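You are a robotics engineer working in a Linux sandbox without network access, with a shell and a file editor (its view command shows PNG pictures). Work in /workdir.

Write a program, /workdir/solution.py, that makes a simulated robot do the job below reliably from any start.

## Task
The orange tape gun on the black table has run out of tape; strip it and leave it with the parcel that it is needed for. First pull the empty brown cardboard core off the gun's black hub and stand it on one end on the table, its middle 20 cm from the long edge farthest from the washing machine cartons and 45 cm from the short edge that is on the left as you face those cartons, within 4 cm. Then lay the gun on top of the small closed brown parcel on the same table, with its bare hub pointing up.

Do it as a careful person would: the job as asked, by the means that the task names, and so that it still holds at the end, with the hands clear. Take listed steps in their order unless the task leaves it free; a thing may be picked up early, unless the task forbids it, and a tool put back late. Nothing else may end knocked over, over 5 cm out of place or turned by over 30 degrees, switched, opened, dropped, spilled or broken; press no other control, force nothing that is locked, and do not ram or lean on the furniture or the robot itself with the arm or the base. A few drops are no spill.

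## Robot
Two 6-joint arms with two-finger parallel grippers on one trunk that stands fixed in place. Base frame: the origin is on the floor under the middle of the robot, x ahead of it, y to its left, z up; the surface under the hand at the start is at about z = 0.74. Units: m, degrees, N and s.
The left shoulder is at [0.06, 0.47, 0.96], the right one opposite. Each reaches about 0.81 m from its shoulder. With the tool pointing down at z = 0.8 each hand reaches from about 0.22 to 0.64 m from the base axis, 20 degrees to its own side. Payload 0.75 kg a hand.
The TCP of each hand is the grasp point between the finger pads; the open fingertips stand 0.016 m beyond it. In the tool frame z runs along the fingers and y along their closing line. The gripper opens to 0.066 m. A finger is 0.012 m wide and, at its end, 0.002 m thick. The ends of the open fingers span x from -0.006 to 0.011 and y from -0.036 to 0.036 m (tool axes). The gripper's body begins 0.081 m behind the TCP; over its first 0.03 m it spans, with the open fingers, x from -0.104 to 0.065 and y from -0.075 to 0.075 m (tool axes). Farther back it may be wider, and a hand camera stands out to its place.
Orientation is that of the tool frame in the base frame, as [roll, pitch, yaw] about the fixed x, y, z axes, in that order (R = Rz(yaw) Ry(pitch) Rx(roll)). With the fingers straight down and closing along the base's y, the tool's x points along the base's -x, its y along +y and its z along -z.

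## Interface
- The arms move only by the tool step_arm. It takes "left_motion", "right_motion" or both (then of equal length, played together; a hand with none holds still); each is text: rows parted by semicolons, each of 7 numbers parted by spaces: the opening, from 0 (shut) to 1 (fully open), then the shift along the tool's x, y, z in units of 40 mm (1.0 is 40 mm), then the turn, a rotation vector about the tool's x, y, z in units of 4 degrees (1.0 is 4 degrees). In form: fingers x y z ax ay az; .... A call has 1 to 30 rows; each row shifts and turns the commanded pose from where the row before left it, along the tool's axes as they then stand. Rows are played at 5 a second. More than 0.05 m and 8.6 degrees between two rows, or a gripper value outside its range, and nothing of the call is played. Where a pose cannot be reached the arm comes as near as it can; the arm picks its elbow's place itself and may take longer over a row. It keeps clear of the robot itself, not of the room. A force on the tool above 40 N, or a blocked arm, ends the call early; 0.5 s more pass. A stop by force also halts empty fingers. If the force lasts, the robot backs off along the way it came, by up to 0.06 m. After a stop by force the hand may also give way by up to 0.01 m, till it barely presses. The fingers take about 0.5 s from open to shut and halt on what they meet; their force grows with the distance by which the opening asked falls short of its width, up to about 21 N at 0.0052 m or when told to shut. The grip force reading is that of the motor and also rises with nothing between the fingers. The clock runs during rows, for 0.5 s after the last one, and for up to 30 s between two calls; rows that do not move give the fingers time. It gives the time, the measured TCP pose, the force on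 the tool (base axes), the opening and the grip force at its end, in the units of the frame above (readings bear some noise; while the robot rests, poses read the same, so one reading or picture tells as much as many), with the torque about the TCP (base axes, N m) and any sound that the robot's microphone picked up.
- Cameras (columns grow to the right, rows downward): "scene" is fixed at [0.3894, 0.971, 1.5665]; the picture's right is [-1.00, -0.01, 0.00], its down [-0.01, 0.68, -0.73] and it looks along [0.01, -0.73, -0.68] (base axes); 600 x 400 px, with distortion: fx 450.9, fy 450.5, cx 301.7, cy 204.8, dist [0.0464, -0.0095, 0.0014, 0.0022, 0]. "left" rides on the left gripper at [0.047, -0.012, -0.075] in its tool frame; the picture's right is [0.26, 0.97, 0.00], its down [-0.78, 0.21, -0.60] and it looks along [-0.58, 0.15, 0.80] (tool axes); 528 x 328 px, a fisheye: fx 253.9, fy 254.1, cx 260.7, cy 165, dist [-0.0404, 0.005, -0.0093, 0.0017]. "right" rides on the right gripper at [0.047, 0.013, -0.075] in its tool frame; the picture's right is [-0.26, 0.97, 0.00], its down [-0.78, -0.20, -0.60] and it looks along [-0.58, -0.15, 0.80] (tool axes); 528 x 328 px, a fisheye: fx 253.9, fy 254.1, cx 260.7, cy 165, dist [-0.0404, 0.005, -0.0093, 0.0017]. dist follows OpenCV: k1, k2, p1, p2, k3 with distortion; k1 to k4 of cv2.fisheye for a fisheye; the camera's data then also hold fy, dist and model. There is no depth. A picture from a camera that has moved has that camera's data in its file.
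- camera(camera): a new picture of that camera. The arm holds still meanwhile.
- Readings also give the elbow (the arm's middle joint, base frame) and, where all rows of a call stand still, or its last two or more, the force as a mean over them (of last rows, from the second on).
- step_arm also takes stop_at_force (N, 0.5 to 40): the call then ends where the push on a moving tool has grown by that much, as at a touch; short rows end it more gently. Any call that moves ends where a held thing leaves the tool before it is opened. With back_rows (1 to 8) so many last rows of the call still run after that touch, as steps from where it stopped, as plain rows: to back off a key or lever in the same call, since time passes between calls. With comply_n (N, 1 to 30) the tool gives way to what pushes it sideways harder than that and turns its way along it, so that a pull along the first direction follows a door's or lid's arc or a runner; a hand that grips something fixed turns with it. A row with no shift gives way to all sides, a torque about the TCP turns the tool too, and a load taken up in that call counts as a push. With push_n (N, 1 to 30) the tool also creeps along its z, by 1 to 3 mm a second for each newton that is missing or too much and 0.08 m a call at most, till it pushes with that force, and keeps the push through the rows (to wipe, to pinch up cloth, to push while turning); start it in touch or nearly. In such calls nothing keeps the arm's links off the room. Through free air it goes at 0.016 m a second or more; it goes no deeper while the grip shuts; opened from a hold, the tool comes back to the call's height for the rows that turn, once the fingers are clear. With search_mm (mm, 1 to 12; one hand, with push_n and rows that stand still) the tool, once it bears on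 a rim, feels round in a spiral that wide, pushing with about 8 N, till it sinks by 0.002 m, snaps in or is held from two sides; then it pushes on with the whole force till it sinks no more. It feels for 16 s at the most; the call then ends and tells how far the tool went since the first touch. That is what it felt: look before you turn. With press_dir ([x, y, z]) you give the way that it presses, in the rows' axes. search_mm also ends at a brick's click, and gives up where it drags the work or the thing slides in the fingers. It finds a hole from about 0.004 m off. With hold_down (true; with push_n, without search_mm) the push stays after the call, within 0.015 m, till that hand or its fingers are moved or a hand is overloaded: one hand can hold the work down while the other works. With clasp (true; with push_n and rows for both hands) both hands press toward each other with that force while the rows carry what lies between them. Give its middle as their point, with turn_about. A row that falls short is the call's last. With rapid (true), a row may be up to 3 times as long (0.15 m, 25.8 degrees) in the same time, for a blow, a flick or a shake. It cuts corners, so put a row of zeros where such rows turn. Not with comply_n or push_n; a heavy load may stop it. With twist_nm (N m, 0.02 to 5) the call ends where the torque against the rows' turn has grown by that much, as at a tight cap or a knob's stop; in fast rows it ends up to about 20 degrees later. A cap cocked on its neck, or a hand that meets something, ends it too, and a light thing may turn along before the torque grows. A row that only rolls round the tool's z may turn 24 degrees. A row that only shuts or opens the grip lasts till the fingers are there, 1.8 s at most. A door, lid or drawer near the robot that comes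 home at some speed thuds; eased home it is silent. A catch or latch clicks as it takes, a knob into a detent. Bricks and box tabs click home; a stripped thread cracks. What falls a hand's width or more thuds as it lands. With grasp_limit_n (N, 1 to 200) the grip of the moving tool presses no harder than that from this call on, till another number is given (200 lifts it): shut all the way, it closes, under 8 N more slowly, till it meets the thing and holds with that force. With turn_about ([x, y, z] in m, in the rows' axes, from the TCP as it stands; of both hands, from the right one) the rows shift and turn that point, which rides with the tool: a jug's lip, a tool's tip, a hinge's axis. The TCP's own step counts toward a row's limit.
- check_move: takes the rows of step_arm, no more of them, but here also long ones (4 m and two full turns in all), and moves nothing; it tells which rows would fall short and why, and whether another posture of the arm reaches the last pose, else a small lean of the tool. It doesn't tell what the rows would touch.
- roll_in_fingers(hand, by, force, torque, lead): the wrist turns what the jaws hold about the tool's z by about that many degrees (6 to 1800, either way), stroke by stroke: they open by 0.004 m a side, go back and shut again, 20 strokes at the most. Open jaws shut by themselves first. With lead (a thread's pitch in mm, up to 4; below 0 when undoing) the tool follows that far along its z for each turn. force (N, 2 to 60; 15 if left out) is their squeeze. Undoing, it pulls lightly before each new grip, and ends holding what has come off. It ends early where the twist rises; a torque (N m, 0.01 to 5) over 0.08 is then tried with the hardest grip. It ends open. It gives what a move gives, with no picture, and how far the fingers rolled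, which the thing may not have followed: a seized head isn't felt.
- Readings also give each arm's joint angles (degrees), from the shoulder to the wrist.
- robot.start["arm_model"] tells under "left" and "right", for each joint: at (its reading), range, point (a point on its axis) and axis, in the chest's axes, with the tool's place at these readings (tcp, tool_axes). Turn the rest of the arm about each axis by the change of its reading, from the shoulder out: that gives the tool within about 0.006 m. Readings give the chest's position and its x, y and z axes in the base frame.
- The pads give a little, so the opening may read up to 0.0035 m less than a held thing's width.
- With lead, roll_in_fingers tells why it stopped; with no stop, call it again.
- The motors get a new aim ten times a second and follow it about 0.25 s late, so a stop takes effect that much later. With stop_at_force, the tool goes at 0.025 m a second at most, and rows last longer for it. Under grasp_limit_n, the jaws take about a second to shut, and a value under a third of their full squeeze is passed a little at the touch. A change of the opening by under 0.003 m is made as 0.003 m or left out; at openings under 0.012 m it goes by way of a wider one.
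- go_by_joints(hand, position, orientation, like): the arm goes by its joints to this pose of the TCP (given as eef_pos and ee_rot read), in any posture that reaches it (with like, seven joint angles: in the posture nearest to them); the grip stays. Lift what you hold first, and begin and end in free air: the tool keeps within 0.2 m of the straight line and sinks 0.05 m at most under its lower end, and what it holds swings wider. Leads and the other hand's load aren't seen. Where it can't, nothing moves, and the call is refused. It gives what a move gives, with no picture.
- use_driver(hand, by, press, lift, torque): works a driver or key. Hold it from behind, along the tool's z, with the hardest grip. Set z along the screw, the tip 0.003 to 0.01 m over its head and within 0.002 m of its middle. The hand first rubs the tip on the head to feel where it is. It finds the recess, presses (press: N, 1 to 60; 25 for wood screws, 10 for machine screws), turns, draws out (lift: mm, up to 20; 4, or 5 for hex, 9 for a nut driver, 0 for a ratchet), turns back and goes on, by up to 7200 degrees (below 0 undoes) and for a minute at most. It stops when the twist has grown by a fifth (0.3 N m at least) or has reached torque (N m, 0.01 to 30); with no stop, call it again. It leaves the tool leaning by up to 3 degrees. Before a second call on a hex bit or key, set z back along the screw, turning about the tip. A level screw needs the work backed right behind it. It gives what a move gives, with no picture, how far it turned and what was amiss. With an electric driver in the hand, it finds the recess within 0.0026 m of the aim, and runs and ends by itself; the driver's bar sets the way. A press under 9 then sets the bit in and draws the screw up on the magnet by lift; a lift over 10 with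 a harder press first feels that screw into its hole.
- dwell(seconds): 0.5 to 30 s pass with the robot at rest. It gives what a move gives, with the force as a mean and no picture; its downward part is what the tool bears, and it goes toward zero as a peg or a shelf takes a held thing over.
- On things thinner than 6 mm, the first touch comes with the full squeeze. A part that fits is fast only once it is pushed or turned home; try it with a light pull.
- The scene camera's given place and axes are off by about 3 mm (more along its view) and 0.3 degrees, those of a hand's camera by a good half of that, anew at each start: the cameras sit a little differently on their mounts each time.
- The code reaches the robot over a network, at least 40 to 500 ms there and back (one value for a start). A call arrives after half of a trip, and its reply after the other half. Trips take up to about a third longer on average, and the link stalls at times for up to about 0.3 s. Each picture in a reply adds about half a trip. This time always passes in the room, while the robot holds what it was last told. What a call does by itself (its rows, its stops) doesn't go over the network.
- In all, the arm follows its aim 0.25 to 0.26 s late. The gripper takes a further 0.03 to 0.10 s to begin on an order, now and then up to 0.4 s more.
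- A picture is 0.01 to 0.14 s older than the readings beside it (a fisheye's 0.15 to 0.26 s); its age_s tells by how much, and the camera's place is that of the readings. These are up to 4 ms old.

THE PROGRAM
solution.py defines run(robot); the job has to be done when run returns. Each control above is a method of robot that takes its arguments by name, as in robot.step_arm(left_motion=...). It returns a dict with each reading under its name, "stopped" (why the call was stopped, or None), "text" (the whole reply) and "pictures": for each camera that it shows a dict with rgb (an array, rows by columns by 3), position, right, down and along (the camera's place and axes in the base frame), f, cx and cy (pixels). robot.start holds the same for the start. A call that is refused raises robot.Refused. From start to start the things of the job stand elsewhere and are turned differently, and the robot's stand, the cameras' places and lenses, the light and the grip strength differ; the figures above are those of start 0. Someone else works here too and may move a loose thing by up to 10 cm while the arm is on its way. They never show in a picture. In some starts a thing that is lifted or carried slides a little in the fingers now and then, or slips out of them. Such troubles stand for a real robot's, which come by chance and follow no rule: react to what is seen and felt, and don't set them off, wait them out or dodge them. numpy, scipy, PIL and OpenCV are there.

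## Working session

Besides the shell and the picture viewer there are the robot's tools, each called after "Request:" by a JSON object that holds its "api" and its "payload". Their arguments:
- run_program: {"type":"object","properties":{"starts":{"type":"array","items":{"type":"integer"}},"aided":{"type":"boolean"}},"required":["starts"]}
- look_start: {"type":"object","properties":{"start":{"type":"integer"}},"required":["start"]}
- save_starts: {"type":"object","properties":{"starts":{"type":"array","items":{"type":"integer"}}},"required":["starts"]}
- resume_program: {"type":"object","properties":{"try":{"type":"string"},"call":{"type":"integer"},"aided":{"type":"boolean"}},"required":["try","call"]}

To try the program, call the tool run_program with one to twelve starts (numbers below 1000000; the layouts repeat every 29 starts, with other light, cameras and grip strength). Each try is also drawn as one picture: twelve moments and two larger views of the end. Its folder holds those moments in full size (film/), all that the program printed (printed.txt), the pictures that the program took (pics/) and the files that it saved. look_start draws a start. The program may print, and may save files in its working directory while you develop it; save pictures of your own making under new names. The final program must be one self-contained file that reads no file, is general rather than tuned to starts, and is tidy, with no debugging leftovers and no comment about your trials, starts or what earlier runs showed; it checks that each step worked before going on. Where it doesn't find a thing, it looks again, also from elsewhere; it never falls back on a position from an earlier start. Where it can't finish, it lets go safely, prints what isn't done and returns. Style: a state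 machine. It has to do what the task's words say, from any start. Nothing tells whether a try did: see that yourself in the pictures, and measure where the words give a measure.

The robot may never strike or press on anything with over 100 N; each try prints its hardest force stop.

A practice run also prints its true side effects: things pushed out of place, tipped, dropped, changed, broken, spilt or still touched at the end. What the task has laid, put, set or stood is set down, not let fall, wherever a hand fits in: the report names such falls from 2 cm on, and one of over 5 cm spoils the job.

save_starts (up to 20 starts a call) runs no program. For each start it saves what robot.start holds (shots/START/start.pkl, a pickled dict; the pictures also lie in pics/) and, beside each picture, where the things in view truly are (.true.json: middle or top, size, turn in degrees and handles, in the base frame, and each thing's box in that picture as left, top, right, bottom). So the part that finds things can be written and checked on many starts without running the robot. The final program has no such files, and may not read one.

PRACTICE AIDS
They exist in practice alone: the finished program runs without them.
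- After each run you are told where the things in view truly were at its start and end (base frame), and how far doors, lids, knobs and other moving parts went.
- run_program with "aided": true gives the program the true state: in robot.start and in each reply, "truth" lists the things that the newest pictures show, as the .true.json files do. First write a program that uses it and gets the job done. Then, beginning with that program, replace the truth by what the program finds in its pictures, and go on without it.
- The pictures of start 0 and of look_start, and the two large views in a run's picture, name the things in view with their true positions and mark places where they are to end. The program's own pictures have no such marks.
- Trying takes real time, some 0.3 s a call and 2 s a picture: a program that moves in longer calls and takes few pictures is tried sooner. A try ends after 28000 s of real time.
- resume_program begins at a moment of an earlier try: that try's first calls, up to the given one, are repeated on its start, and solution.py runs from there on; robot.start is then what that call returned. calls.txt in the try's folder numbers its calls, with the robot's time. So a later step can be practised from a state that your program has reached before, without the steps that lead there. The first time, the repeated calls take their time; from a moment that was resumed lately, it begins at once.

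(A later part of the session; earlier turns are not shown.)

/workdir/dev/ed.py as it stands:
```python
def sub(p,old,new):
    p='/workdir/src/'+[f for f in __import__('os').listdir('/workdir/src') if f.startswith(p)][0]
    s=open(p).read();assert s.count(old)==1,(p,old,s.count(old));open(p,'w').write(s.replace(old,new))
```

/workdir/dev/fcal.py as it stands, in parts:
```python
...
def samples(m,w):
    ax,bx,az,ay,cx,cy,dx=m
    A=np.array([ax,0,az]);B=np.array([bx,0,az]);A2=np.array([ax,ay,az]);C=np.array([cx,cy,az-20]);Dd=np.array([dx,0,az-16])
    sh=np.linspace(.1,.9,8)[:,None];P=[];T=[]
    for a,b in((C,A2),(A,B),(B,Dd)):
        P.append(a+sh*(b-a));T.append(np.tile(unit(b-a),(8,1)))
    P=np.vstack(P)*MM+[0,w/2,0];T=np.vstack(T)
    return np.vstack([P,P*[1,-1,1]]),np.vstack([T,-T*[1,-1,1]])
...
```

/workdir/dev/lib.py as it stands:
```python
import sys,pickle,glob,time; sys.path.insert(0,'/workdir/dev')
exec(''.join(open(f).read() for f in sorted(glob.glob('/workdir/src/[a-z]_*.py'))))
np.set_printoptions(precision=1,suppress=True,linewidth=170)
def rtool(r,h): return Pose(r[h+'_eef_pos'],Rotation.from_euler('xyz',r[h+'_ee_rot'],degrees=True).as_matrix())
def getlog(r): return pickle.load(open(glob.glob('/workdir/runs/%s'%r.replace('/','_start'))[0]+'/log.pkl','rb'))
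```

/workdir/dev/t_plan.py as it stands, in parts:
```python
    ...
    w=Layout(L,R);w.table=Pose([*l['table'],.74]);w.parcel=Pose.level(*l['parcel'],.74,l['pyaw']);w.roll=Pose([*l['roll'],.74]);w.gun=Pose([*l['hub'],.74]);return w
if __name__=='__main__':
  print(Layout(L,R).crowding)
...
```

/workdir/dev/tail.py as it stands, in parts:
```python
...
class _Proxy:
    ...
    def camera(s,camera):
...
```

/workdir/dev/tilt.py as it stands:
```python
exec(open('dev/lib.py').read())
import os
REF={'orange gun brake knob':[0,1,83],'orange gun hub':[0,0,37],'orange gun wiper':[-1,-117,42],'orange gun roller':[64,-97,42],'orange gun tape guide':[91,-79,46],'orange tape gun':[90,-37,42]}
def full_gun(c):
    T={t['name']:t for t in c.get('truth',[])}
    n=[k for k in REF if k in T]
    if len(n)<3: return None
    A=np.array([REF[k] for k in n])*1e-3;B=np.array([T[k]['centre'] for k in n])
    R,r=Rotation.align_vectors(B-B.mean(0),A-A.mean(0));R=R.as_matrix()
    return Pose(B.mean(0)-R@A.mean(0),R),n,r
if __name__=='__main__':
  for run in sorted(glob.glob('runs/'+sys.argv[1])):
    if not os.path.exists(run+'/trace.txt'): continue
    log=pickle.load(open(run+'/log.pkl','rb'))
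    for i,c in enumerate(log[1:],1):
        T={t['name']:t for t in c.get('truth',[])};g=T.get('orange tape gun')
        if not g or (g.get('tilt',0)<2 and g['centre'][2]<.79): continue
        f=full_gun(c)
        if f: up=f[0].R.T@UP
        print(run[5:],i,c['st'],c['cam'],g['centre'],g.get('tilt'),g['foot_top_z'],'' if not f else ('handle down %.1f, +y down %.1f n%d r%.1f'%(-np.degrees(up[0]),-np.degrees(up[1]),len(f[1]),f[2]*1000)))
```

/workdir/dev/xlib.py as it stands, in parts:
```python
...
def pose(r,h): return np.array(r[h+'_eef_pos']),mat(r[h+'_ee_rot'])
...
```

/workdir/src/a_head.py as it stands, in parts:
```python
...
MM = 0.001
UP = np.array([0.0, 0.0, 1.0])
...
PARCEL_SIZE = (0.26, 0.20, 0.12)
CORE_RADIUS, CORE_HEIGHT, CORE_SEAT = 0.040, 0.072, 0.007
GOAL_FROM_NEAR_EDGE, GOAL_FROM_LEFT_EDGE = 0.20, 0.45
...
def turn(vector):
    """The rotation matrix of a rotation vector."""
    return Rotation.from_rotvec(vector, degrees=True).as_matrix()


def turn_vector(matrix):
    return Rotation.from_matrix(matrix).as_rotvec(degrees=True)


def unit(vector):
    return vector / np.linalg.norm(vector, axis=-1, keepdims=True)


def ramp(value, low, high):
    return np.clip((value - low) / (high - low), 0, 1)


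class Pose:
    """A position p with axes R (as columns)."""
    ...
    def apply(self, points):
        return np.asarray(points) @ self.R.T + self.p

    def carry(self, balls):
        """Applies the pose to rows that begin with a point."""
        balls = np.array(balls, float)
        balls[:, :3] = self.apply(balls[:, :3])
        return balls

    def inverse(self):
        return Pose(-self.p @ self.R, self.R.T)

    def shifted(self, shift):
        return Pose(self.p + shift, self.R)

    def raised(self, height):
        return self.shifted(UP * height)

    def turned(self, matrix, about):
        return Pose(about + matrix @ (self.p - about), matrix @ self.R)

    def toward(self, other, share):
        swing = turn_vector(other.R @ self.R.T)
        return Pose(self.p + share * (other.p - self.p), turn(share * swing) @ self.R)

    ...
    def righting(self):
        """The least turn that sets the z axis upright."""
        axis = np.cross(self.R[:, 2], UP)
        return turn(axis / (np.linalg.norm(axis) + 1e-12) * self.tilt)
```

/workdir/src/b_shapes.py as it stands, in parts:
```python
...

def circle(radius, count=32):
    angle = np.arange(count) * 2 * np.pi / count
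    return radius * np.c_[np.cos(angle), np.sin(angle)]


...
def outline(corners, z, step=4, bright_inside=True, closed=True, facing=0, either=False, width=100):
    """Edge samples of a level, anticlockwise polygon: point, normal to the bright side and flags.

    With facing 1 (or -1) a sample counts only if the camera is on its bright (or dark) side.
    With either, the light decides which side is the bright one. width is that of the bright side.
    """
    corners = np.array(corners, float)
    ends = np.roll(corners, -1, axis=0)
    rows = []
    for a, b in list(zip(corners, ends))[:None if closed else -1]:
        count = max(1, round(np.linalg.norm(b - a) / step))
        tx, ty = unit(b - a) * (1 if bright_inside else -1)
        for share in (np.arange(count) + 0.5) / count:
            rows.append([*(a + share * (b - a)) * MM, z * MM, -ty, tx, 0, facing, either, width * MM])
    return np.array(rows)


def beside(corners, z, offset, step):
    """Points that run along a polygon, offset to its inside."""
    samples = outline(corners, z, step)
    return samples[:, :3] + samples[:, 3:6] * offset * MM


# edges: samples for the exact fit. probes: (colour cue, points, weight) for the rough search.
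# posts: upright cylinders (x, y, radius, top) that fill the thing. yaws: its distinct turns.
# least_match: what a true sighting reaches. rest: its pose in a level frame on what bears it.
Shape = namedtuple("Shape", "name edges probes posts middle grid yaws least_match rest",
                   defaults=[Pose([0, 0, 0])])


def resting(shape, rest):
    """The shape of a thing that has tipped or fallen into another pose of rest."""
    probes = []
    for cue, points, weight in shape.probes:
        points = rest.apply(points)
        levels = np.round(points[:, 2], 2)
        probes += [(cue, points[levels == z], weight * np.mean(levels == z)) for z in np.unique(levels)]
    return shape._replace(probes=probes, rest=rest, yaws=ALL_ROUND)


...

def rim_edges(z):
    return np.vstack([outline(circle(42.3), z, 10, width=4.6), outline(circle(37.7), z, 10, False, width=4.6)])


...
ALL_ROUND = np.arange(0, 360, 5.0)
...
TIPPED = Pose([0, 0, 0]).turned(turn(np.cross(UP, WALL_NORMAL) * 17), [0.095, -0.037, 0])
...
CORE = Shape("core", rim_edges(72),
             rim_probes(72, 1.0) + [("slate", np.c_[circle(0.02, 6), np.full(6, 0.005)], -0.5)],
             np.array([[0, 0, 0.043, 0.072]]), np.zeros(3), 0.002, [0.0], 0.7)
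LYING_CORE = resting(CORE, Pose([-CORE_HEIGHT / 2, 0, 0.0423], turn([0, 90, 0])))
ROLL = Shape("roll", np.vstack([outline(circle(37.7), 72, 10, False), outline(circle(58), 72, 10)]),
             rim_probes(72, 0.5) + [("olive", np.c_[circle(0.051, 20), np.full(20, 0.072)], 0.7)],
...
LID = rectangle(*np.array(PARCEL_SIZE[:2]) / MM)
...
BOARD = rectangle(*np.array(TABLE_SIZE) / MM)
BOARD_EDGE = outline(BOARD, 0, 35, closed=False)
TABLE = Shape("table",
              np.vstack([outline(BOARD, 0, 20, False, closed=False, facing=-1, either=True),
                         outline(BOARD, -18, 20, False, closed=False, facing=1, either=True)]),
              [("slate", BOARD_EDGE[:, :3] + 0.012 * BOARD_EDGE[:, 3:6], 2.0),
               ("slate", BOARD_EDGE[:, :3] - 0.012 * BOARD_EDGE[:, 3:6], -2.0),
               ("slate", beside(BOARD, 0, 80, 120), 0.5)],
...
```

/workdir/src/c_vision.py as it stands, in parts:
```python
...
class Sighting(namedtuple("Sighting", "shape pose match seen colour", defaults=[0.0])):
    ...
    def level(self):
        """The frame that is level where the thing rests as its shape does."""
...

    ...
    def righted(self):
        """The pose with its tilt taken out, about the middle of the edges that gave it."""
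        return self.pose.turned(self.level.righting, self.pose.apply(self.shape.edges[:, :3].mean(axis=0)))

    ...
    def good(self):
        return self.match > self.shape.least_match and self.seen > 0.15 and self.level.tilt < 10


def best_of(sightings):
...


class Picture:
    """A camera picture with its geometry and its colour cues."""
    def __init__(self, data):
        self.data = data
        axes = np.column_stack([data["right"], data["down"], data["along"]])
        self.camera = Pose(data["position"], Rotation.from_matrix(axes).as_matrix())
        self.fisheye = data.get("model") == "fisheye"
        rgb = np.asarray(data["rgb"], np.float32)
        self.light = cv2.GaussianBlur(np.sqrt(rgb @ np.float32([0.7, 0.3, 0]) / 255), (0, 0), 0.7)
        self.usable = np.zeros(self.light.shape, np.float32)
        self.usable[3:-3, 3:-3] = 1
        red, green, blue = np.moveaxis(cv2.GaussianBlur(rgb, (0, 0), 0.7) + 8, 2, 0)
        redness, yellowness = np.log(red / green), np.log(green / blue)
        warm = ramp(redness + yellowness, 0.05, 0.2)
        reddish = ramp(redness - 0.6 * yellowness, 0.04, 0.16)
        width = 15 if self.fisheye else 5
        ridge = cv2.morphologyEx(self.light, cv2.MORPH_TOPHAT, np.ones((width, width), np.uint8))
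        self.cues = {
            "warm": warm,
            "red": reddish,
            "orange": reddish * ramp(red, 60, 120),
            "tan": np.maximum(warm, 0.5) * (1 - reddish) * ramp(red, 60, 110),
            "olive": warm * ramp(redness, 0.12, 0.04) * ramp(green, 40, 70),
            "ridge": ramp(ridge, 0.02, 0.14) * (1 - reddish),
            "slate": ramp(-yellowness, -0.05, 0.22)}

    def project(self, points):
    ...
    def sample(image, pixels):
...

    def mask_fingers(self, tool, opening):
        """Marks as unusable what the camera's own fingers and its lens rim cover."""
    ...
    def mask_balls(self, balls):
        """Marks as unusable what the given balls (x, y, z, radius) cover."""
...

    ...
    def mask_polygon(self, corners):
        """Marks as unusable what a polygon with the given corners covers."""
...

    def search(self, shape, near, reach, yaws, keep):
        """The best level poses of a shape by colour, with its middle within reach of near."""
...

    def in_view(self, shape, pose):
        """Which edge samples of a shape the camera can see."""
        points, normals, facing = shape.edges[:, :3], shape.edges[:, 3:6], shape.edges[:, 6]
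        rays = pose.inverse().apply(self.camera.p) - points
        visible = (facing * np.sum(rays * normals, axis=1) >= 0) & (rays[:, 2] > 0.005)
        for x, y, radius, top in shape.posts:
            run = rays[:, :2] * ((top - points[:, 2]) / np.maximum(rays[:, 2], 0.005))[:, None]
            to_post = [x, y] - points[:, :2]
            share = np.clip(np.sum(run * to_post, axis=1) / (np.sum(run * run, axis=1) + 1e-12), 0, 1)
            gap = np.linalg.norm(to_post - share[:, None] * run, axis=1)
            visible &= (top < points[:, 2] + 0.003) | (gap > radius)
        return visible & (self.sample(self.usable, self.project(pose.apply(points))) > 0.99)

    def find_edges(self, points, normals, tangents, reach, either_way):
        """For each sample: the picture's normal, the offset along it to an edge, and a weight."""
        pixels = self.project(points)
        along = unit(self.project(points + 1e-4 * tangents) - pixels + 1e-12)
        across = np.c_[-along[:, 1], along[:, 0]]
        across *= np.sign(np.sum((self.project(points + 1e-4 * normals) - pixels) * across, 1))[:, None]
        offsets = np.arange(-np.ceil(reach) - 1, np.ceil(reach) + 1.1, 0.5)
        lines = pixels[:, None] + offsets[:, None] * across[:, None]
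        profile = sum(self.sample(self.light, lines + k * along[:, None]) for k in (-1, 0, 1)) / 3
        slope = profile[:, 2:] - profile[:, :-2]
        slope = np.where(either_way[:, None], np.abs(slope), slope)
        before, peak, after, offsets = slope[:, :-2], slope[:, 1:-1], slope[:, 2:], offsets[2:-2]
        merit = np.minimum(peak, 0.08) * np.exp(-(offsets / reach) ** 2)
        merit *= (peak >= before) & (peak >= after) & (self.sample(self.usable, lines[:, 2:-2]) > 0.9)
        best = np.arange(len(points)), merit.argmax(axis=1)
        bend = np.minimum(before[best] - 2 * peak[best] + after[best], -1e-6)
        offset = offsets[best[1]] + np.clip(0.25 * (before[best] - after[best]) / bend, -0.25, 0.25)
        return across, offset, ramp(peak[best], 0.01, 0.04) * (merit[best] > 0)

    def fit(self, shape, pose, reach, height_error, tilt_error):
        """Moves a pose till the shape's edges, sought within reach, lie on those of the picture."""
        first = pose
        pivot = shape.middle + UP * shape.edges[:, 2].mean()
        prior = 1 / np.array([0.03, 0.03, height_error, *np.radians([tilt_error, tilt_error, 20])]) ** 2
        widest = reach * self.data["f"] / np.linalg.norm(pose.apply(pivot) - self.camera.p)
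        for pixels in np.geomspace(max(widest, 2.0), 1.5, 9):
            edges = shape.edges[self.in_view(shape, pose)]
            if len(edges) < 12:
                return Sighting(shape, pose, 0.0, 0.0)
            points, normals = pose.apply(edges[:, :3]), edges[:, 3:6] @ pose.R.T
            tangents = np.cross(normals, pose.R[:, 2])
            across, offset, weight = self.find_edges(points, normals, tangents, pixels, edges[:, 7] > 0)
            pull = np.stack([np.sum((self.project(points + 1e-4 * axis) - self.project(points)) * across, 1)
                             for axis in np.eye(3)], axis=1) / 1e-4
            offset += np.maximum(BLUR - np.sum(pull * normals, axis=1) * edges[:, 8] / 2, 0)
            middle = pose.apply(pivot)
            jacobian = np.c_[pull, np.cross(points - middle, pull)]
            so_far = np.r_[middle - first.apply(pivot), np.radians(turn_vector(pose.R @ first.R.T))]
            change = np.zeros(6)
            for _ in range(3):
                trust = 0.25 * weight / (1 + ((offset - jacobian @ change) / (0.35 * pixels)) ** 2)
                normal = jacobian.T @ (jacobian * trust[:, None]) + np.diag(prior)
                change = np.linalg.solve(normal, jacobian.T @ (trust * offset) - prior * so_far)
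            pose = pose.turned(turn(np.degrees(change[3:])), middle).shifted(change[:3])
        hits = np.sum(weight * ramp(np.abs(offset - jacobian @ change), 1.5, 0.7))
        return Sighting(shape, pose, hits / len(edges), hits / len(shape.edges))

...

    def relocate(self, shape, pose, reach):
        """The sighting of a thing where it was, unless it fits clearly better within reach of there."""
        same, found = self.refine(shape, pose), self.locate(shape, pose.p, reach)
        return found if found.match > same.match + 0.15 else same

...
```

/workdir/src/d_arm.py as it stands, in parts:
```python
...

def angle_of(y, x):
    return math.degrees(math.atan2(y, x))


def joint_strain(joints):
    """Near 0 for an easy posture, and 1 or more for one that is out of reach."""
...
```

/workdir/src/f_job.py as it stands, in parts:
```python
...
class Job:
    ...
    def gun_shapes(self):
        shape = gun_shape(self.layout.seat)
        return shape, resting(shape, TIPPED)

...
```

View /workdir/dev/z.png

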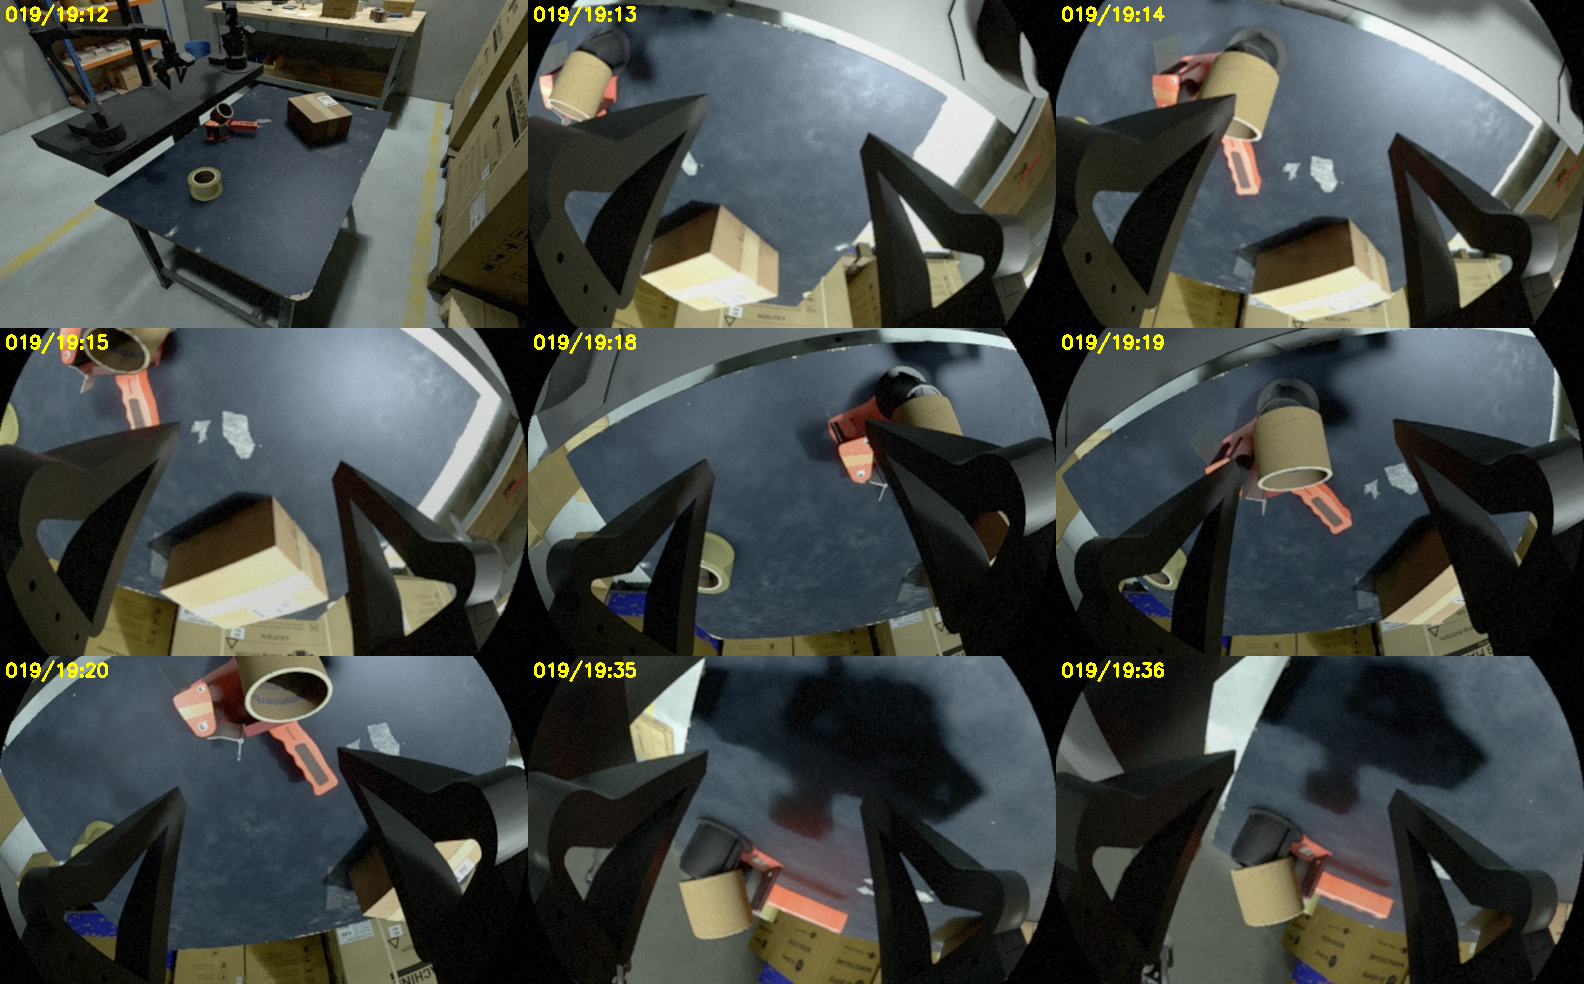

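```bash
cd /workdir; cp -r src dev/src_019; cat > /tmp/e1.py <<'EOF'
exec(open('dev/ed.py').read())
# ---- shapes
sub('a','''    def raised(self, height):
        return self.shifted(UP * height)
''','''    def raised(self, height):
        return self.shifted(UP * height)

    def backed(self, length):
        """Moved back along its own z axis."""
        return self.shifted(-length * self.R[:, 2])
''')
sub('a','''def ramp(value''','''def swing(start, end):
    """The least turn that takes one direction into another."""
    axis = np.cross(start, end)
    sine = np.linalg.norm(axis)
    return turn(axis / (sine + 1e-12) * math.degrees(math.atan2(sine, start @ end)))


def ramp(value''')
sub('a','''        swing = turn_vector(other.R @ self.R.T)
        return Pose(self.p + share * (other.p - self.p), turn(share * swing) @ self.R)''','''        whole_turn = turn_vector(other.R @ self.R.T)
        return Pose(self.p + share * (other.p - self.p), turn(share * whole_turn) @ self.R)''')
sub('a','''        axis = np.cross(self.R[:, 2], UP)
        return turn(axis / (np.linalg.norm(axis) + 1e-12) * self.tilt)''','''        return swing(self.R[:, 2], UP)''')
sub('b','''    """Edge samples of a level, anticlockwise polygon: point, normal to the bright side and flags.

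    With facing 1 (or -1) a sample counts only if the camera is on its bright (or dark) side.
    With either, the light decides which side is the bright one. width is that of the bright side.
    """''','''    """Edge samples of a level, anticlockwise polygon: point, normal to the bright side, tangent and flags.

    With facing 1 (or -1) a sample counts only if the camera is on its bright (or dark) side.
    With either, any step in light or tint counts as the edge. width is that of the bright side.
    """''')
sub('b','''z * MM, -ty, tx, 0, facing, either, width * MM])''','''z * MM, -ty, tx, 0, tx, ty, 0, facing, either, width * MM])''')
sub('b','''def circle(radius, count=32):''','''POINT, NORMAL, TANGENT, FACING, EITHER, WIDTH = slice(0, 3), slice(3, 6), slice(6, 9), 9, 10, 11


def circle(radius, count=32):''')
sub('b','''    return samples[:, :3] + samples[:, 3:6] * offset * MM''','''    return samples[:, POINT] + samples[:, NORMAL] * offset * MM''')
sub('b','''# edges: samples for the exact fit. probes: (colour cue, points, weight) for the rough search.
# posts: upright cylinders (x, y, radius, top) that fill the thing. yaws: its distinct turns.
# least_match: what a true sighting reaches. rest: its pose in a level frame on what bears it.
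Shape = namedtuple("Shape", "name edges probes posts middle grid yaws least_match rest",
                   defaults=[Pose([0, 0, 0])])


def resting(shape, rest):
    """The shape of a thing that has tipped or fallen into another pose of rest."""
    probes = []
    for cue, points, weight in shape.probes:
        points = rest.apply(points)
        levels = np.round(points[:, 2], 2)
        probes += [(cue, points[levels == z], weight * np.mean(levels == z)) for z in np.unique(levels)]
    return shape._replace(probes=probes, rest=rest, yaws=ALL_ROUND)
''','''class Shape(namedtuple("Shape", "name edges probes posts middle grid yaws least_match rest",
                       defaults=[Pose([0, 0, 0])])):
    """A thing that rests in a known way.

    edges: samples for the exact fit. probes: (colour cue, points, weight) for the rough search.
    posts: upright cylinders (x, y, radius, top) that fill the thing. yaws: its distinct turns.
    least_match: what a true sighting reaches. rest: its pose in a level frame on what bears it.
    """

    least_seen, most_tilt = 0.15, 10

    def resting(self, rest):
        """The same thing in another pose of rest."""
        probes = []
        for cue, points, weight in self.probes:
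            points = rest.apply(points)
            levels = np.round(points[:, 2], 2)
            probes += [(cue, points[levels == z], weight * np.mean(levels == z)) for z in np.unique(levels)]
        return self._replace(probes=probes, rest=rest)

    def edges_from(self, eye):
        """The edge samples that the thing itself does not hide from a point."""
        points = self.edges[:, POINT]
        rays = eye - points
        shown = (self.edges[:, FACING] * np.sum(rays * self.edges[:, NORMAL], axis=1) >= 0) & (rays[:, 2] > 0.005)
        for x, y, radius, top in self.posts:
            run = rays[:, :2] * ((top - points[:, 2]) / np.maximum(rays[:, 2], 0.005))[:, None]
            to_post = [x, y] - points[:, :2]
            share = np.clip(np.sum(run * to_post, axis=1) / (np.sum(run * run, axis=1) + 1e-12), 0, 1)
            gap = np.linalg.norm(to_post - share[:, None] * run, axis=1)
            shown &= (top < points[:, 2] + 0.003) | (gap > radius)
        return self.edges[shown]


class Tube(Shape):
    """The core in any pose. Its edges are the outer and the inner circle of each end."""

    least_seen, most_tilt = 0.2, 180

    def edges_from(self, eye):
        points = self.edges[:, POINT]
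        rays = eye - points
        outer = np.hypot(*points[:, :2].T) > CORE_RADIUS
        end_in_view = unit(rays)[:, 2] * np.sign(points[:, 2] - CORE_HEIGHT / 2) > 0.12
        wall_in_view = np.sum(rays[:, :2] * points[:, :2], axis=1) > 0
        at_other_end = points + rays * (CORE_HEIGHT / np.maximum(np.abs(rays[:, 2:]), 1e-3))
        seen_through = np.hypot(*at_other_end[:, :2].T) < CORE_INSIDE - 0.003
        rows = list(self.edges[end_in_view | np.where(outer, wall_in_view, seen_through)])
        aside = math.hypot(*eye[:2])
        for side in (1, -1) * (aside > 1.2 * CORE_OUTSIDE):
            outward = turn(UP * (angle_of(eye[1], eye[0]) + side * math.degrees(math.acos(CORE_OUTSIDE / aside))))[:, 0]
            rows += [[*(CORE_OUTSIDE * outward + z * UP), *-outward, *UP, 0, 1, 0.1]
                     for z in np.linspace(0.006, CORE_HEIGHT - 0.006, 10)]
        return np.array(rows)
''')
sub('a','''CORE_RADIUS, CORE_HEIGHT, CORE_SEAT = 0.040, 0.072, 0.007''','''CORE_INSIDE, CORE_RADIUS, CORE_OUTSIDE = 0.0377, 0.040, 0.0423
CORE_HEIGHT, CORE_SEAT = 0.072, 0.007''')
sub('d','''def angle_of(y, x):
    return math.degrees(math.atan2(y, x))


''','')
sub('a','''def swing(start''','''def angle_of(y, x):
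    return math.degrees(math.atan2(y, x))


def swing(start''')
sub('a','math.degrees(math.atan2(sine, start @ end))','angle_of(sine, start @ end)')
sub('b','''def rim_edges(z):
    return np.vstack([outline(circle(42.3), z, 10, width=4.6), outline(circle(37.7), z, 10, False, width=4.6)])
''','''def rim_edges(z, either=False):
    return np.vstack([outline(circle(radius / MM), z, 10, radius > CORE_RADIUS, either=either, width=4.6)
                      for radius in (CORE_OUTSIDE, CORE_INSIDE)])
''')
sub('b','''LYING_CORE = resting(CORE, Pose([-CORE_HEIGHT / 2, 0, 0.0423], turn([0, 90, 0])))
''','''TUBE = Tube(*CORE._replace(edges=np.vstack([rim_edges(0, True), rim_edges(72, True)]), grid=0.005))
CORE_MIDDLE = UP * CORE_HEIGHT / 2
# The ways that a fallen core's axis may point.
TUBE_AXES = [turn(UP * yaw) @ turn([0, tilt, 0]) for tilt, span, step in ((0, 1, 1), (30, 360, 60), (60, 360, 36), (90, 180, 30))
             for yaw in range(0, span, step)]
''')
sub('b','''BOARD_EDGE = outline(BOARD, 0, 35, closed=False)
''','''BOARD_EDGE = outline(BOARD, 0, 35, closed=False)
''')
sub('b','''[("slate", BOARD_EDGE[:, :3] + 0.012 * BOARD_EDGE[:, 3:6], 2.0),
               ("slate", BOARD_EDGE[:, :3] - 0.012 * BOARD_EDGE[:, 3:6], -2.0),''','''[("slate", BOARD_EDGE[:, POINT] + 0.012 * BOARD_EDGE[:, NORMAL], 2.0),
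               ("slate", BOARD_EDGE[:, POINT] - 0.012 * BOARD_EDGE[:, NORMAL], -2.0),''')
# ---- vision
sub('c','''        return self.match > self.shape.least_match and self.seen > 0.15 and self.level.tilt < 10''','''        shape = self.shape
        return self.match > shape.least_match and self.seen > shape.least_seen and self.level.tilt <= shape.most_tilt''')
sub('c','''        self.usable = np.zeros(self.light.shape, np.float32)''','''        self.tint = cv2.GaussianBlur(np.sqrt(rgb / 255) @ np.float32([1, 0, -1]), (0, 0), 0.9)
        self.usable = np.zeros(self.light.shape, np.float32)''')
sub('c','''            "red": reddish,''','''            "red": reddish,
            "card": warm * (1 - reddish),''')
s=open('src/c_vision.py').read()
a=s.index('    def in_view(');b=s.index('    def find_edges(')
s=s[:a]+'''    def tan_spots(self, middles, keep):
        """Of the given points, those around which the picture looks most like a ball of card."""
        rays = unit(middles - self.camera.p)
        across = unit(np.cross(rays, self.camera.R[:, 1]))
        planes = np.stack([across, np.cross(rays, across)], axis=1)
        inner, outer = (self.sample(np.float32(self.cues["card"] * self.usable),
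                                    self.project(middles[:, None] + circle(radius, 16) @ planes)).mean(axis=1)
                        for radius in (0.034, 0.064))
        scores, spots = inner - outer, []
        for _ in range(keep):
            best = scores.argmax()
            spots.append((middles[best], scores[best]))
            scores[np.linalg.norm(middles - middles[best], axis=1) < 0.025] = -1
        return spots

'''+s[b:]
open('src/c_vision.py','w').write(s)
sub('c','''        profile = sum(self.sample(self.light, lines + k * along[:, None]) for k in (-1, 0, 1)) / 3
        slope = profile[:, 2:] - profile[:, :-2]
        slope = np.where(either_way[:, None], np.abs(slope), slope)
''','''        profiles = (sum(self.sample(image, lines + k * along[:, None]) for k in (-1, 0, 1)) / 3
                    for image in (self.light, self.tint))
        slope, tint_slope = (profile[:, 2:] - profile[:, :-2] for profile in profiles)
        slope = np.where(either_way[:, None], np.hypot(slope, tint_slope), slope)
''')
sub('c','''            edges = shape.edges[self.in_view(shape, pose)]
''','''            edges = shape.edges_from(pose.inverse().apply(self.camera.p))
            edges = edges[self.sample(self.usable, self.project(pose.apply(edges[:, POINT]))) > 0.99]
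''')
sub('c','''            points, normals = pose.apply(edges[:, :3]), edges[:, 3:6] @ pose.R.T
            tangents = np.cross(normals, pose.R[:, 2])
            across, offset, weight = self.find_edges(points, normals, tangents, pixels, edges[:, 7] > 0)''','''            points = pose.apply(edges[:, POINT])
            normals, tangents = edges[:, NORMAL] @ pose.R.T, edges[:, TANGENT] @ pose.R.T
            across, offset, weight = self.find_edges(points, normals, tangents, pixels, edges[:, EITHER] > 0)''')
sub('c','edges[:, 8] / 2','edges[:, WIDTH] / 2')
sub('c','''    def relocate(''','''    def locate_tube(self, middles):
        """The best sighting of the core in any pose, with its middle near one of the given points."""
        rough = [self.fit(TUBE, Pose(middle, axes) * Pose(-CORE_MIDDLE), 0.014, 0.03, 25)._replace(colour=score)
                 for middle, score in self.tan_spots(middles, 2) for axes in TUBE_AXES]
        rough.sort(key=lambda sighting: -sighting.merit)
        return best_of(self.fit(TUBE, sighting.pose, 0.006, 0.03, 25)._replace(colour=sighting.colour)
                       for sighting in rough[:8])

    def relocate(''')
sub('c','self.shape.edges[:, :3].mean(axis=0)','self.shape.edges[:, POINT].mean(axis=0)')
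sub('f','resting(shape, TIPPED)','shape.resting(TIPPED)')
EOF
python3 /tmp/e1.py; cat dev/t_core.py; cat dev/t_scene.py | head -60
```

```text
exec(open('dev/lib.py').read())
exec(open('dev/tilt.py').read().split('\n',1)[1].split('if __name__')[0])
for run in sorted(glob.glob('runs/'+sys.argv[1])):
    log=pickle.load(open(run+'/log.pkl','rb'))
    cs=[c for c in log[1:] if c['cam']=='scene' and c['st']=='survey' and any(t['name']=='empty tape core' and t['centre'][2]<.778 for t in c['truth'])]
    for c in cs[-1:]:
        p=Picture(c['pictures']['scene']);T={t['name']:t for t in c['truth']};t=T['empty tape core'];tab=Pose(*c['layout']['table']).shifted(-c['shift']);roll=Pose(*c['layout']['roll']).shifted(-c['shift']);par=Pose(*c['layout']['parcel']).shifted(-c['shift'])
        o=run[5:]+' tilt %2d z%.2f'%(T['orange tape gun']['tilt'],T['orange tape gun']['centre'][2]);t0=time.time()
        for sh in(BARE_GUN,resting(BARE_GUN,TIPPED)):
            for near,reach in((tab.p,np.divide(TABLE_SIZE,2)),(par.raised(.12).p,.14)):
                s=p.locate(sh,near,reach);o+=' %.2f/%.2f'%(s.match,s.merit)
        o+=' %.1fs'%(time.time()-t0);g=full_gun(c)
        p.mask_balls(roll.carry([[0,0,.072,.06]]))
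        t0=time.time();s=p.locate(CORE,tab.p,np.divide(TABLE_SIZE,2));o+=' | core %.2f/%.2f err %.0f'%(s.match,s.merit,1000*np.hypot(*(s.pose.p[:2]-t['centre'][:2])))
        s=p.locate(LYING_CORE,tab.p,np.divide(TABLE_SIZE,2));o+=' lying %.2f/%.2f d%.0f %.1fs'%(s.match,s.merit,1000*np.hypot(*(s.pose.p[:2]-t['centre'][:2])),time.time()-t0)
        p.mask_balls(np.array([[*t['centre'][:2],.81,.06]]))
        s=p.locate(CORE,tab.p,np.divide(TABLE_SIZE,2));o+=' false %.2f/%.2f'%(s.match,s.merit)
        if g: o+=' dgun %.0f'%(1000*np.hypot(*(s.pose.p-g[0].p)[:2]))
        print(o)
import sys,time; sys.path.insert(0,'dev')
from common import load
exec(''.join(open('src/'+f).read() for f in('a_head.py','b_shapes.py','c_vision.py')))
np.set_printoptions(precision=0,suppress=True,linewidth=160)
wrap=lambda a,m:(a+m/2)%m-m/2
for s in [int(a) for a in sys.argv[1:]] or range(40):
    d,T=load(s);t0=time.time();pic=Picture(d['pictures']['scene'])
    O=np.array(T['orange gun brake knob']['pivot']);tab=O+[.103,.128,0]
    r=pic.locate(TABLE,[.6,0,TABLE_Z],[.25,.35]);o='%2d T %s %.1f m%.2f s%.2f c%.2f'%(s,(r.pose.p-tab)[:2]*1000,r.pose.yaw,r.match,r.seen,pic.last_score);c=r.pose.p
    r=pic.locate(LOADED_GUN,c,[.4,.6]);o+=' |G %s %.0f m%.2f c%.2f'%((r.pose.p-O)[:2]*1000,r.pose.yaw,r.match,pic.last_score)
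    r=pic.locate(PARCEL,c,[.35,.55]);P=T['parcel'];o+=' |P %s %.0f m%.2f c%.2f'%((r.pose.p-P['centre'])[:2]*1000,wrap(r.pose.yaw-P['yaw'],180),r.match,pic.last_score)
    r=pic.locate(ROLL,c,[.35,.55]);o+=' |R %s m%.2f c%.2f'%((r.pose.p-O-[.021,-.234,0])[:2]*1000,r.match,pic.last_score)
    print(o,'%.1f'%(time.time()-t0))
```

```bash
cd /workdir; sed -i 's/^def swing(start, end)/def least_turn(start, end)/; s/return swing(self.R/return least_turn(self.R/' src/a_head.py; cat > dev/t_tube.py <<'EOF'
exec(open('dev/lib.py').read())
def pic_of(c):
    cam=c['cam'];p=Picture(c['pictures'][cam])
    if cam=='scene': p.camera=p.camera.shifted(c['shift']);return p
    t=rtool(c['state'],cam);L=c['lean'][cam];t=Pose(t.p,L@t.R)
    p.camera=p.camera.turned(L,t.p).shifted(-t.R@c['mount'][cam]);p.mask_fingers(t,c['state'][cam+'_width']);return p
def draw(p,s,col):
    im=np.ascontiguousarray(p.data['rgb'][:,:,::-1]);im=(255*(im/255.)**.75).astype(np.uint8)
    e=s.shape.edges_from(s.pose.inverse().apply(p.camera.p))
    for u in p.project(s.pose.apply(e[:,:3])): cv2.circle(im,tuple(int(x*4) for x in u),4,col,-1,shift=2)
    return cv2.resize(im,(528,328))
if __name__=='__main__':
  ims=[]
  for a in sys.argv[1:]:
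    r,sel=a.split(':');log=getlog(r)
    for i in (map(int,sel.split(',')) if ',' in sel else range(*map(int,sel.split('-')))):
        c=log[i];p=pic_of(c);T={t['name']:t for t in c['truth']};t=T.get('empty tape core')
        par=Pose(*c['layout']['parcel']);roll=Pose(*c['layout']['roll']);tab=Pose(*c['layout']['table'])
        p.mask_balls(roll.carry([[0,0,.045,.065]]))
        for z in (0,.04,.08,.12): p.mask_polygon(par.raised(z).apply(np.c_[LID*MM,np.zeros(4)]))
        t0=time.time()
        M=np.array([(x,y,z) for x in np.arange(.17,.76,.01) for y in np.arange(-.5,.6,.01) for z in (.042,.08,.11)])+[0,0,tab.p[2]]
        s=p.locate_tube(M);m=s.pose.apply(CORE_MIDDLE)
        tl=min(s.pose.tilt,180-s.pose.tilt)
        print(r,i,c['cam'],'m%.2f s%.2f c%.2f'%(s.match,s.seen,s.colour),'ok ' if s.good else 'BAD','tilt %.0f'%tl,'az %.0f'%(angle_of(*(s.pose.R[1::-1,2]*np.sign(s.pose.R[2,2])))%180),*([t['tilt'],(m-t['centre'])*1000] if t else []),'%.1fs'%(time.time()-t0))
        im=draw(p,s,(0,255,0) if s.good else (0,0,255));cv2.putText(im,'%s:%d'%(r,i),(5,20),0,0.6,(0,255,255),2);ims.append(im)
  ims=ims[:12]
  while len(ims)%3: ims.append(ims[0]*0)
  cv2.imwrite('dev/z.png',np.vstack([np.hstack(ims[i:i+3]) for i in range(0,len(ims),3)]))
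EOF
python3 dev/t_tube.py 019/14:12-33 019/19:12-23
```

```text
019/14 12 scene m0.71 s0.56 c0.89 ok  tilt 90 az 76 90 [-22.7  18.8 -17.2] 1.5s
019/14 13 left m0.40 s0.18 c0.67 BAD tilt 80 az 169 90 [383.6 485.   68.4] 1.6s
019/14 14 left m0.74 s0.53 c1.00 ok  tilt 89 az 77 90 [-5.8 -4.3 -2.6] 1.2s
019/14 15 left m1.00 s0.39 c1.00 ok  tilt 89 az 78 90 [ 0.7 -3.4 -3.2] 1.7s
019/14 16 left m0.68 s0.12 c0.44 BAD tilt 58 az 67 90 [ 369.5 -187.4   48.6] 1.6s
019/14 17 left m0.89 s0.69 c1.00 ok  tilt 87 az 79 90 [ 12.3  14.7 -14.6] 1.1sTraceback (most recent call last):
  File "/workdir/dev/t_tube.py", line 23, in <module>
    s=p.locate_tube(M);m=s.pose.apply(CORE_MIDDLE)
  File "<string>", line 559, in locate_tube
  File "<string>", line 517, in fit
IndexError: too many indices for array: array is 1-dimensional, but 2 were indexed
```

```bash
cd /workdir; cat > /tmp/e2.py <<'EOF'
exec(open('dev/ed.py').read())
sub('b','''        rows = list(self.edges[end_in_view | np.where(outer, wall_in_view, seen_through)])
''','''        rows = [self.edges[end_in_view | np.where(outer, wall_in_view, seen_through)]]
''')
sub('b','''        return np.array(rows)


# The gun lies''','''        return np.vstack(rows)


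# The gun lies''')
EOF
python3 /tmp/e2.py; python3 dev/t_tube.py 019/14:12-33 019/19:12-23
```

```text
019/14 12 scene m0.71 s0.56 c0.89 ok  tilt 90 az 76 90 [-22.7  18.8 -17.2] 1.2s
019/14 13 left m0.40 s0.18 c0.67 BAD tilt 80 az 169 90 [383.6 485.   68.4] 1.0s
019/14 14 left m0.74 s0.53 c1.00 ok  tilt 89 az 77 90 [-5.8 -4.3 -2.6] 1.2s
019/14 15 left m1.00 s0.39 c1.00 ok  tilt 89 az 78 90 [ 0.7 -3.4 -3.2] 1.2s
019/14 16 left m0.68 s0.12 c0.44 BAD tilt 58 az 67 90 [ 369.5 -187.4   48.6] 0.7s
019/14 17 left m0.89 s0.69 c1.00 ok  tilt 87 az 79 90 [ 12.3  14.7 -14.6] 1.2sTraceback (most recent call last):
  File "/workdir/dev/t_tube.py", line 23, in <module>
    s=p.locate_tube(M);m=s.pose.apply(CORE_MIDDLE)
  File "<string>", line 559, in locate_tube
  File "<string>", line 517, in fit
  File "<string>", line 397, in sample
cv2.error: OpenCV(4.12.0) /io/opencv/modules/imgproc/src/imgwarp.cpp:1703: error: (-215:Assertion failed) !_map1.empty() in function 'remap'
```

```bash
cd /workdir; cat > /tmp/e2.py <<'EOF'
exec(open('dev/ed.py').read())
sub('c','''            edges = edges[self.sample(self.usable, self.project(pose.apply(edges[:, POINT]))) > 0.99]
''','''            if len(edges):
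                edges = edges[self.sample(self.usable, self.project(pose.apply(edges[:, POINT]))) > 0.99]
''')
EOF
python3 /tmp/e2.py; python3 dev/t_tube.py 019/14:18-33 019/19:12-23;  python3 dev/t_tube.py 019/14:12,14,15,18,20,28 019/19:12,14,15,18,19,20 >/dev/null
```

```text
019/14 18 left m0.80 s0.08 c0.31 BAD tilt 12 az 140 90 [ 2.1 13.3  1.8] 0.9s
019/14 19 scene m0.72 s0.56 c0.95 ok  tilt 90 az 76 90 [-18.6  15.1 -13.7] 1.3s
019/14 20 left m0.81 s0.34 c0.52 ok  tilt 86 az 78 90 [ -6.    1.6 -15.1] 1.0s
019/14 21 scene m0.58 s0.45 c0.91 BAD tilt 52 az 140 52 [-25.8  26.3 -29.8] 1.2s
019/14 22 scene m0.73 s0.62 c0.94 ok  tilt 86 az 112 90 [-11.2   6.2  -6.2] 1.2s
019/14 23 left m0.93 s0.36 c1.00 ok  tilt 90 az 115 90 [-2.3 -0.1  3.7] 1.1s
019/14 24 left m0.46 s0.27 c0.71 BAD tilt 36 az 44 90 [-68.  311.2  80.5] 1.1s
019/14 25 left m0.72 s0.56 c1.00 ok  tilt 88 az 113 90 [-5.8 -4.3  0.9] 1.2s
019/14 26 left m0.23 s0.13 c0.41 BAD tilt 88 az 96 90 [ 405.4 -380.2   37.7] 1.1s
019/14 27 left m0.98 s0.76 c1.00 ok  tilt 87 az 113 90 [  7.5  14.4 -10.3] 1.1s
019/14 28 left m0.51 s0.26 c0.66 BAD tilt 32 az 68 90 [-6.4 24.9  0.8] 1.1s
019/14 29 scene m0.82 s0.69 c0.94 ok  tilt 87 az 112 90 [-10.3   5.5  -5.4] 1.3s
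019/14 30 left m0.94 s0.25 c0.93 ok  tilt 85 az 110 90 [-0.8 -3.3 -3.3] 1.1s
019/14 31 left m0.94 s0.35 c0.92 ok  tilt 84 az 112 90 [-10.9   0.8  -3.8] 0.7s
019/14 32 scene m0.60 s0.50 c0.98 BAD tilt 89 az 112 90 [ 33.5 -47.2  33.4] 0.7s
019/19 12 scene m0.88 s0.72 c0.70 ok  tilt 41 az 176 42 [-17.3  19.7 -12.8] 1.2s
019/19 13 left m0.93 s0.35 c0.97 ok  tilt 42 az 177 42 [-10.3  -2.3   1.3] 1.1s
019/19 14 left m0.92 s0.42 c0.75 ok  tilt 42 az 176 42 [-1.9 -0.8  2. ] 1.1s
019/19 15 left m0.85 s0.39 c0.62 ok  tilt 42 az 176 42 [-5.7  4.5  2.3] 1.0s
019/19 16 left m0.38 s0.29 c0.62 BAD tilt 60 az 28 42 [439.8 535.8   9.3] 1.1s
019/19 17 left m0.40 s0.35 c0.50 BAD tilt 48 az 14 42 [402.  564.9 -55. ] 1.1s
019/19 18 right m0.93 s0.12 c0.37 BAD tilt 49 az 175 42 [ 12.2  -1.3 -38. ] 1.0s
019/19 19 right m0.93 s0.71 c0.97 ok  tilt 42 az 0 42 [  3.8 -18.6   1.3] 1.1s
019/19 20 right m0.65 s0.44 c0.83 BAD tilt 37 az 1 42 [  7.4 -15.3 -18.6] 1.1s
019/19 21 right m0.93 s0.15 c0.31 BAD tilt 18 az 107 42 [ 178.7 -374.1    6.7] 1.0s
019/19 22 right m0.93 s0.14 c0.31 BAD tilt 19 az 166 42 [ 153.5 -393.3    7.6] 1.0s
```

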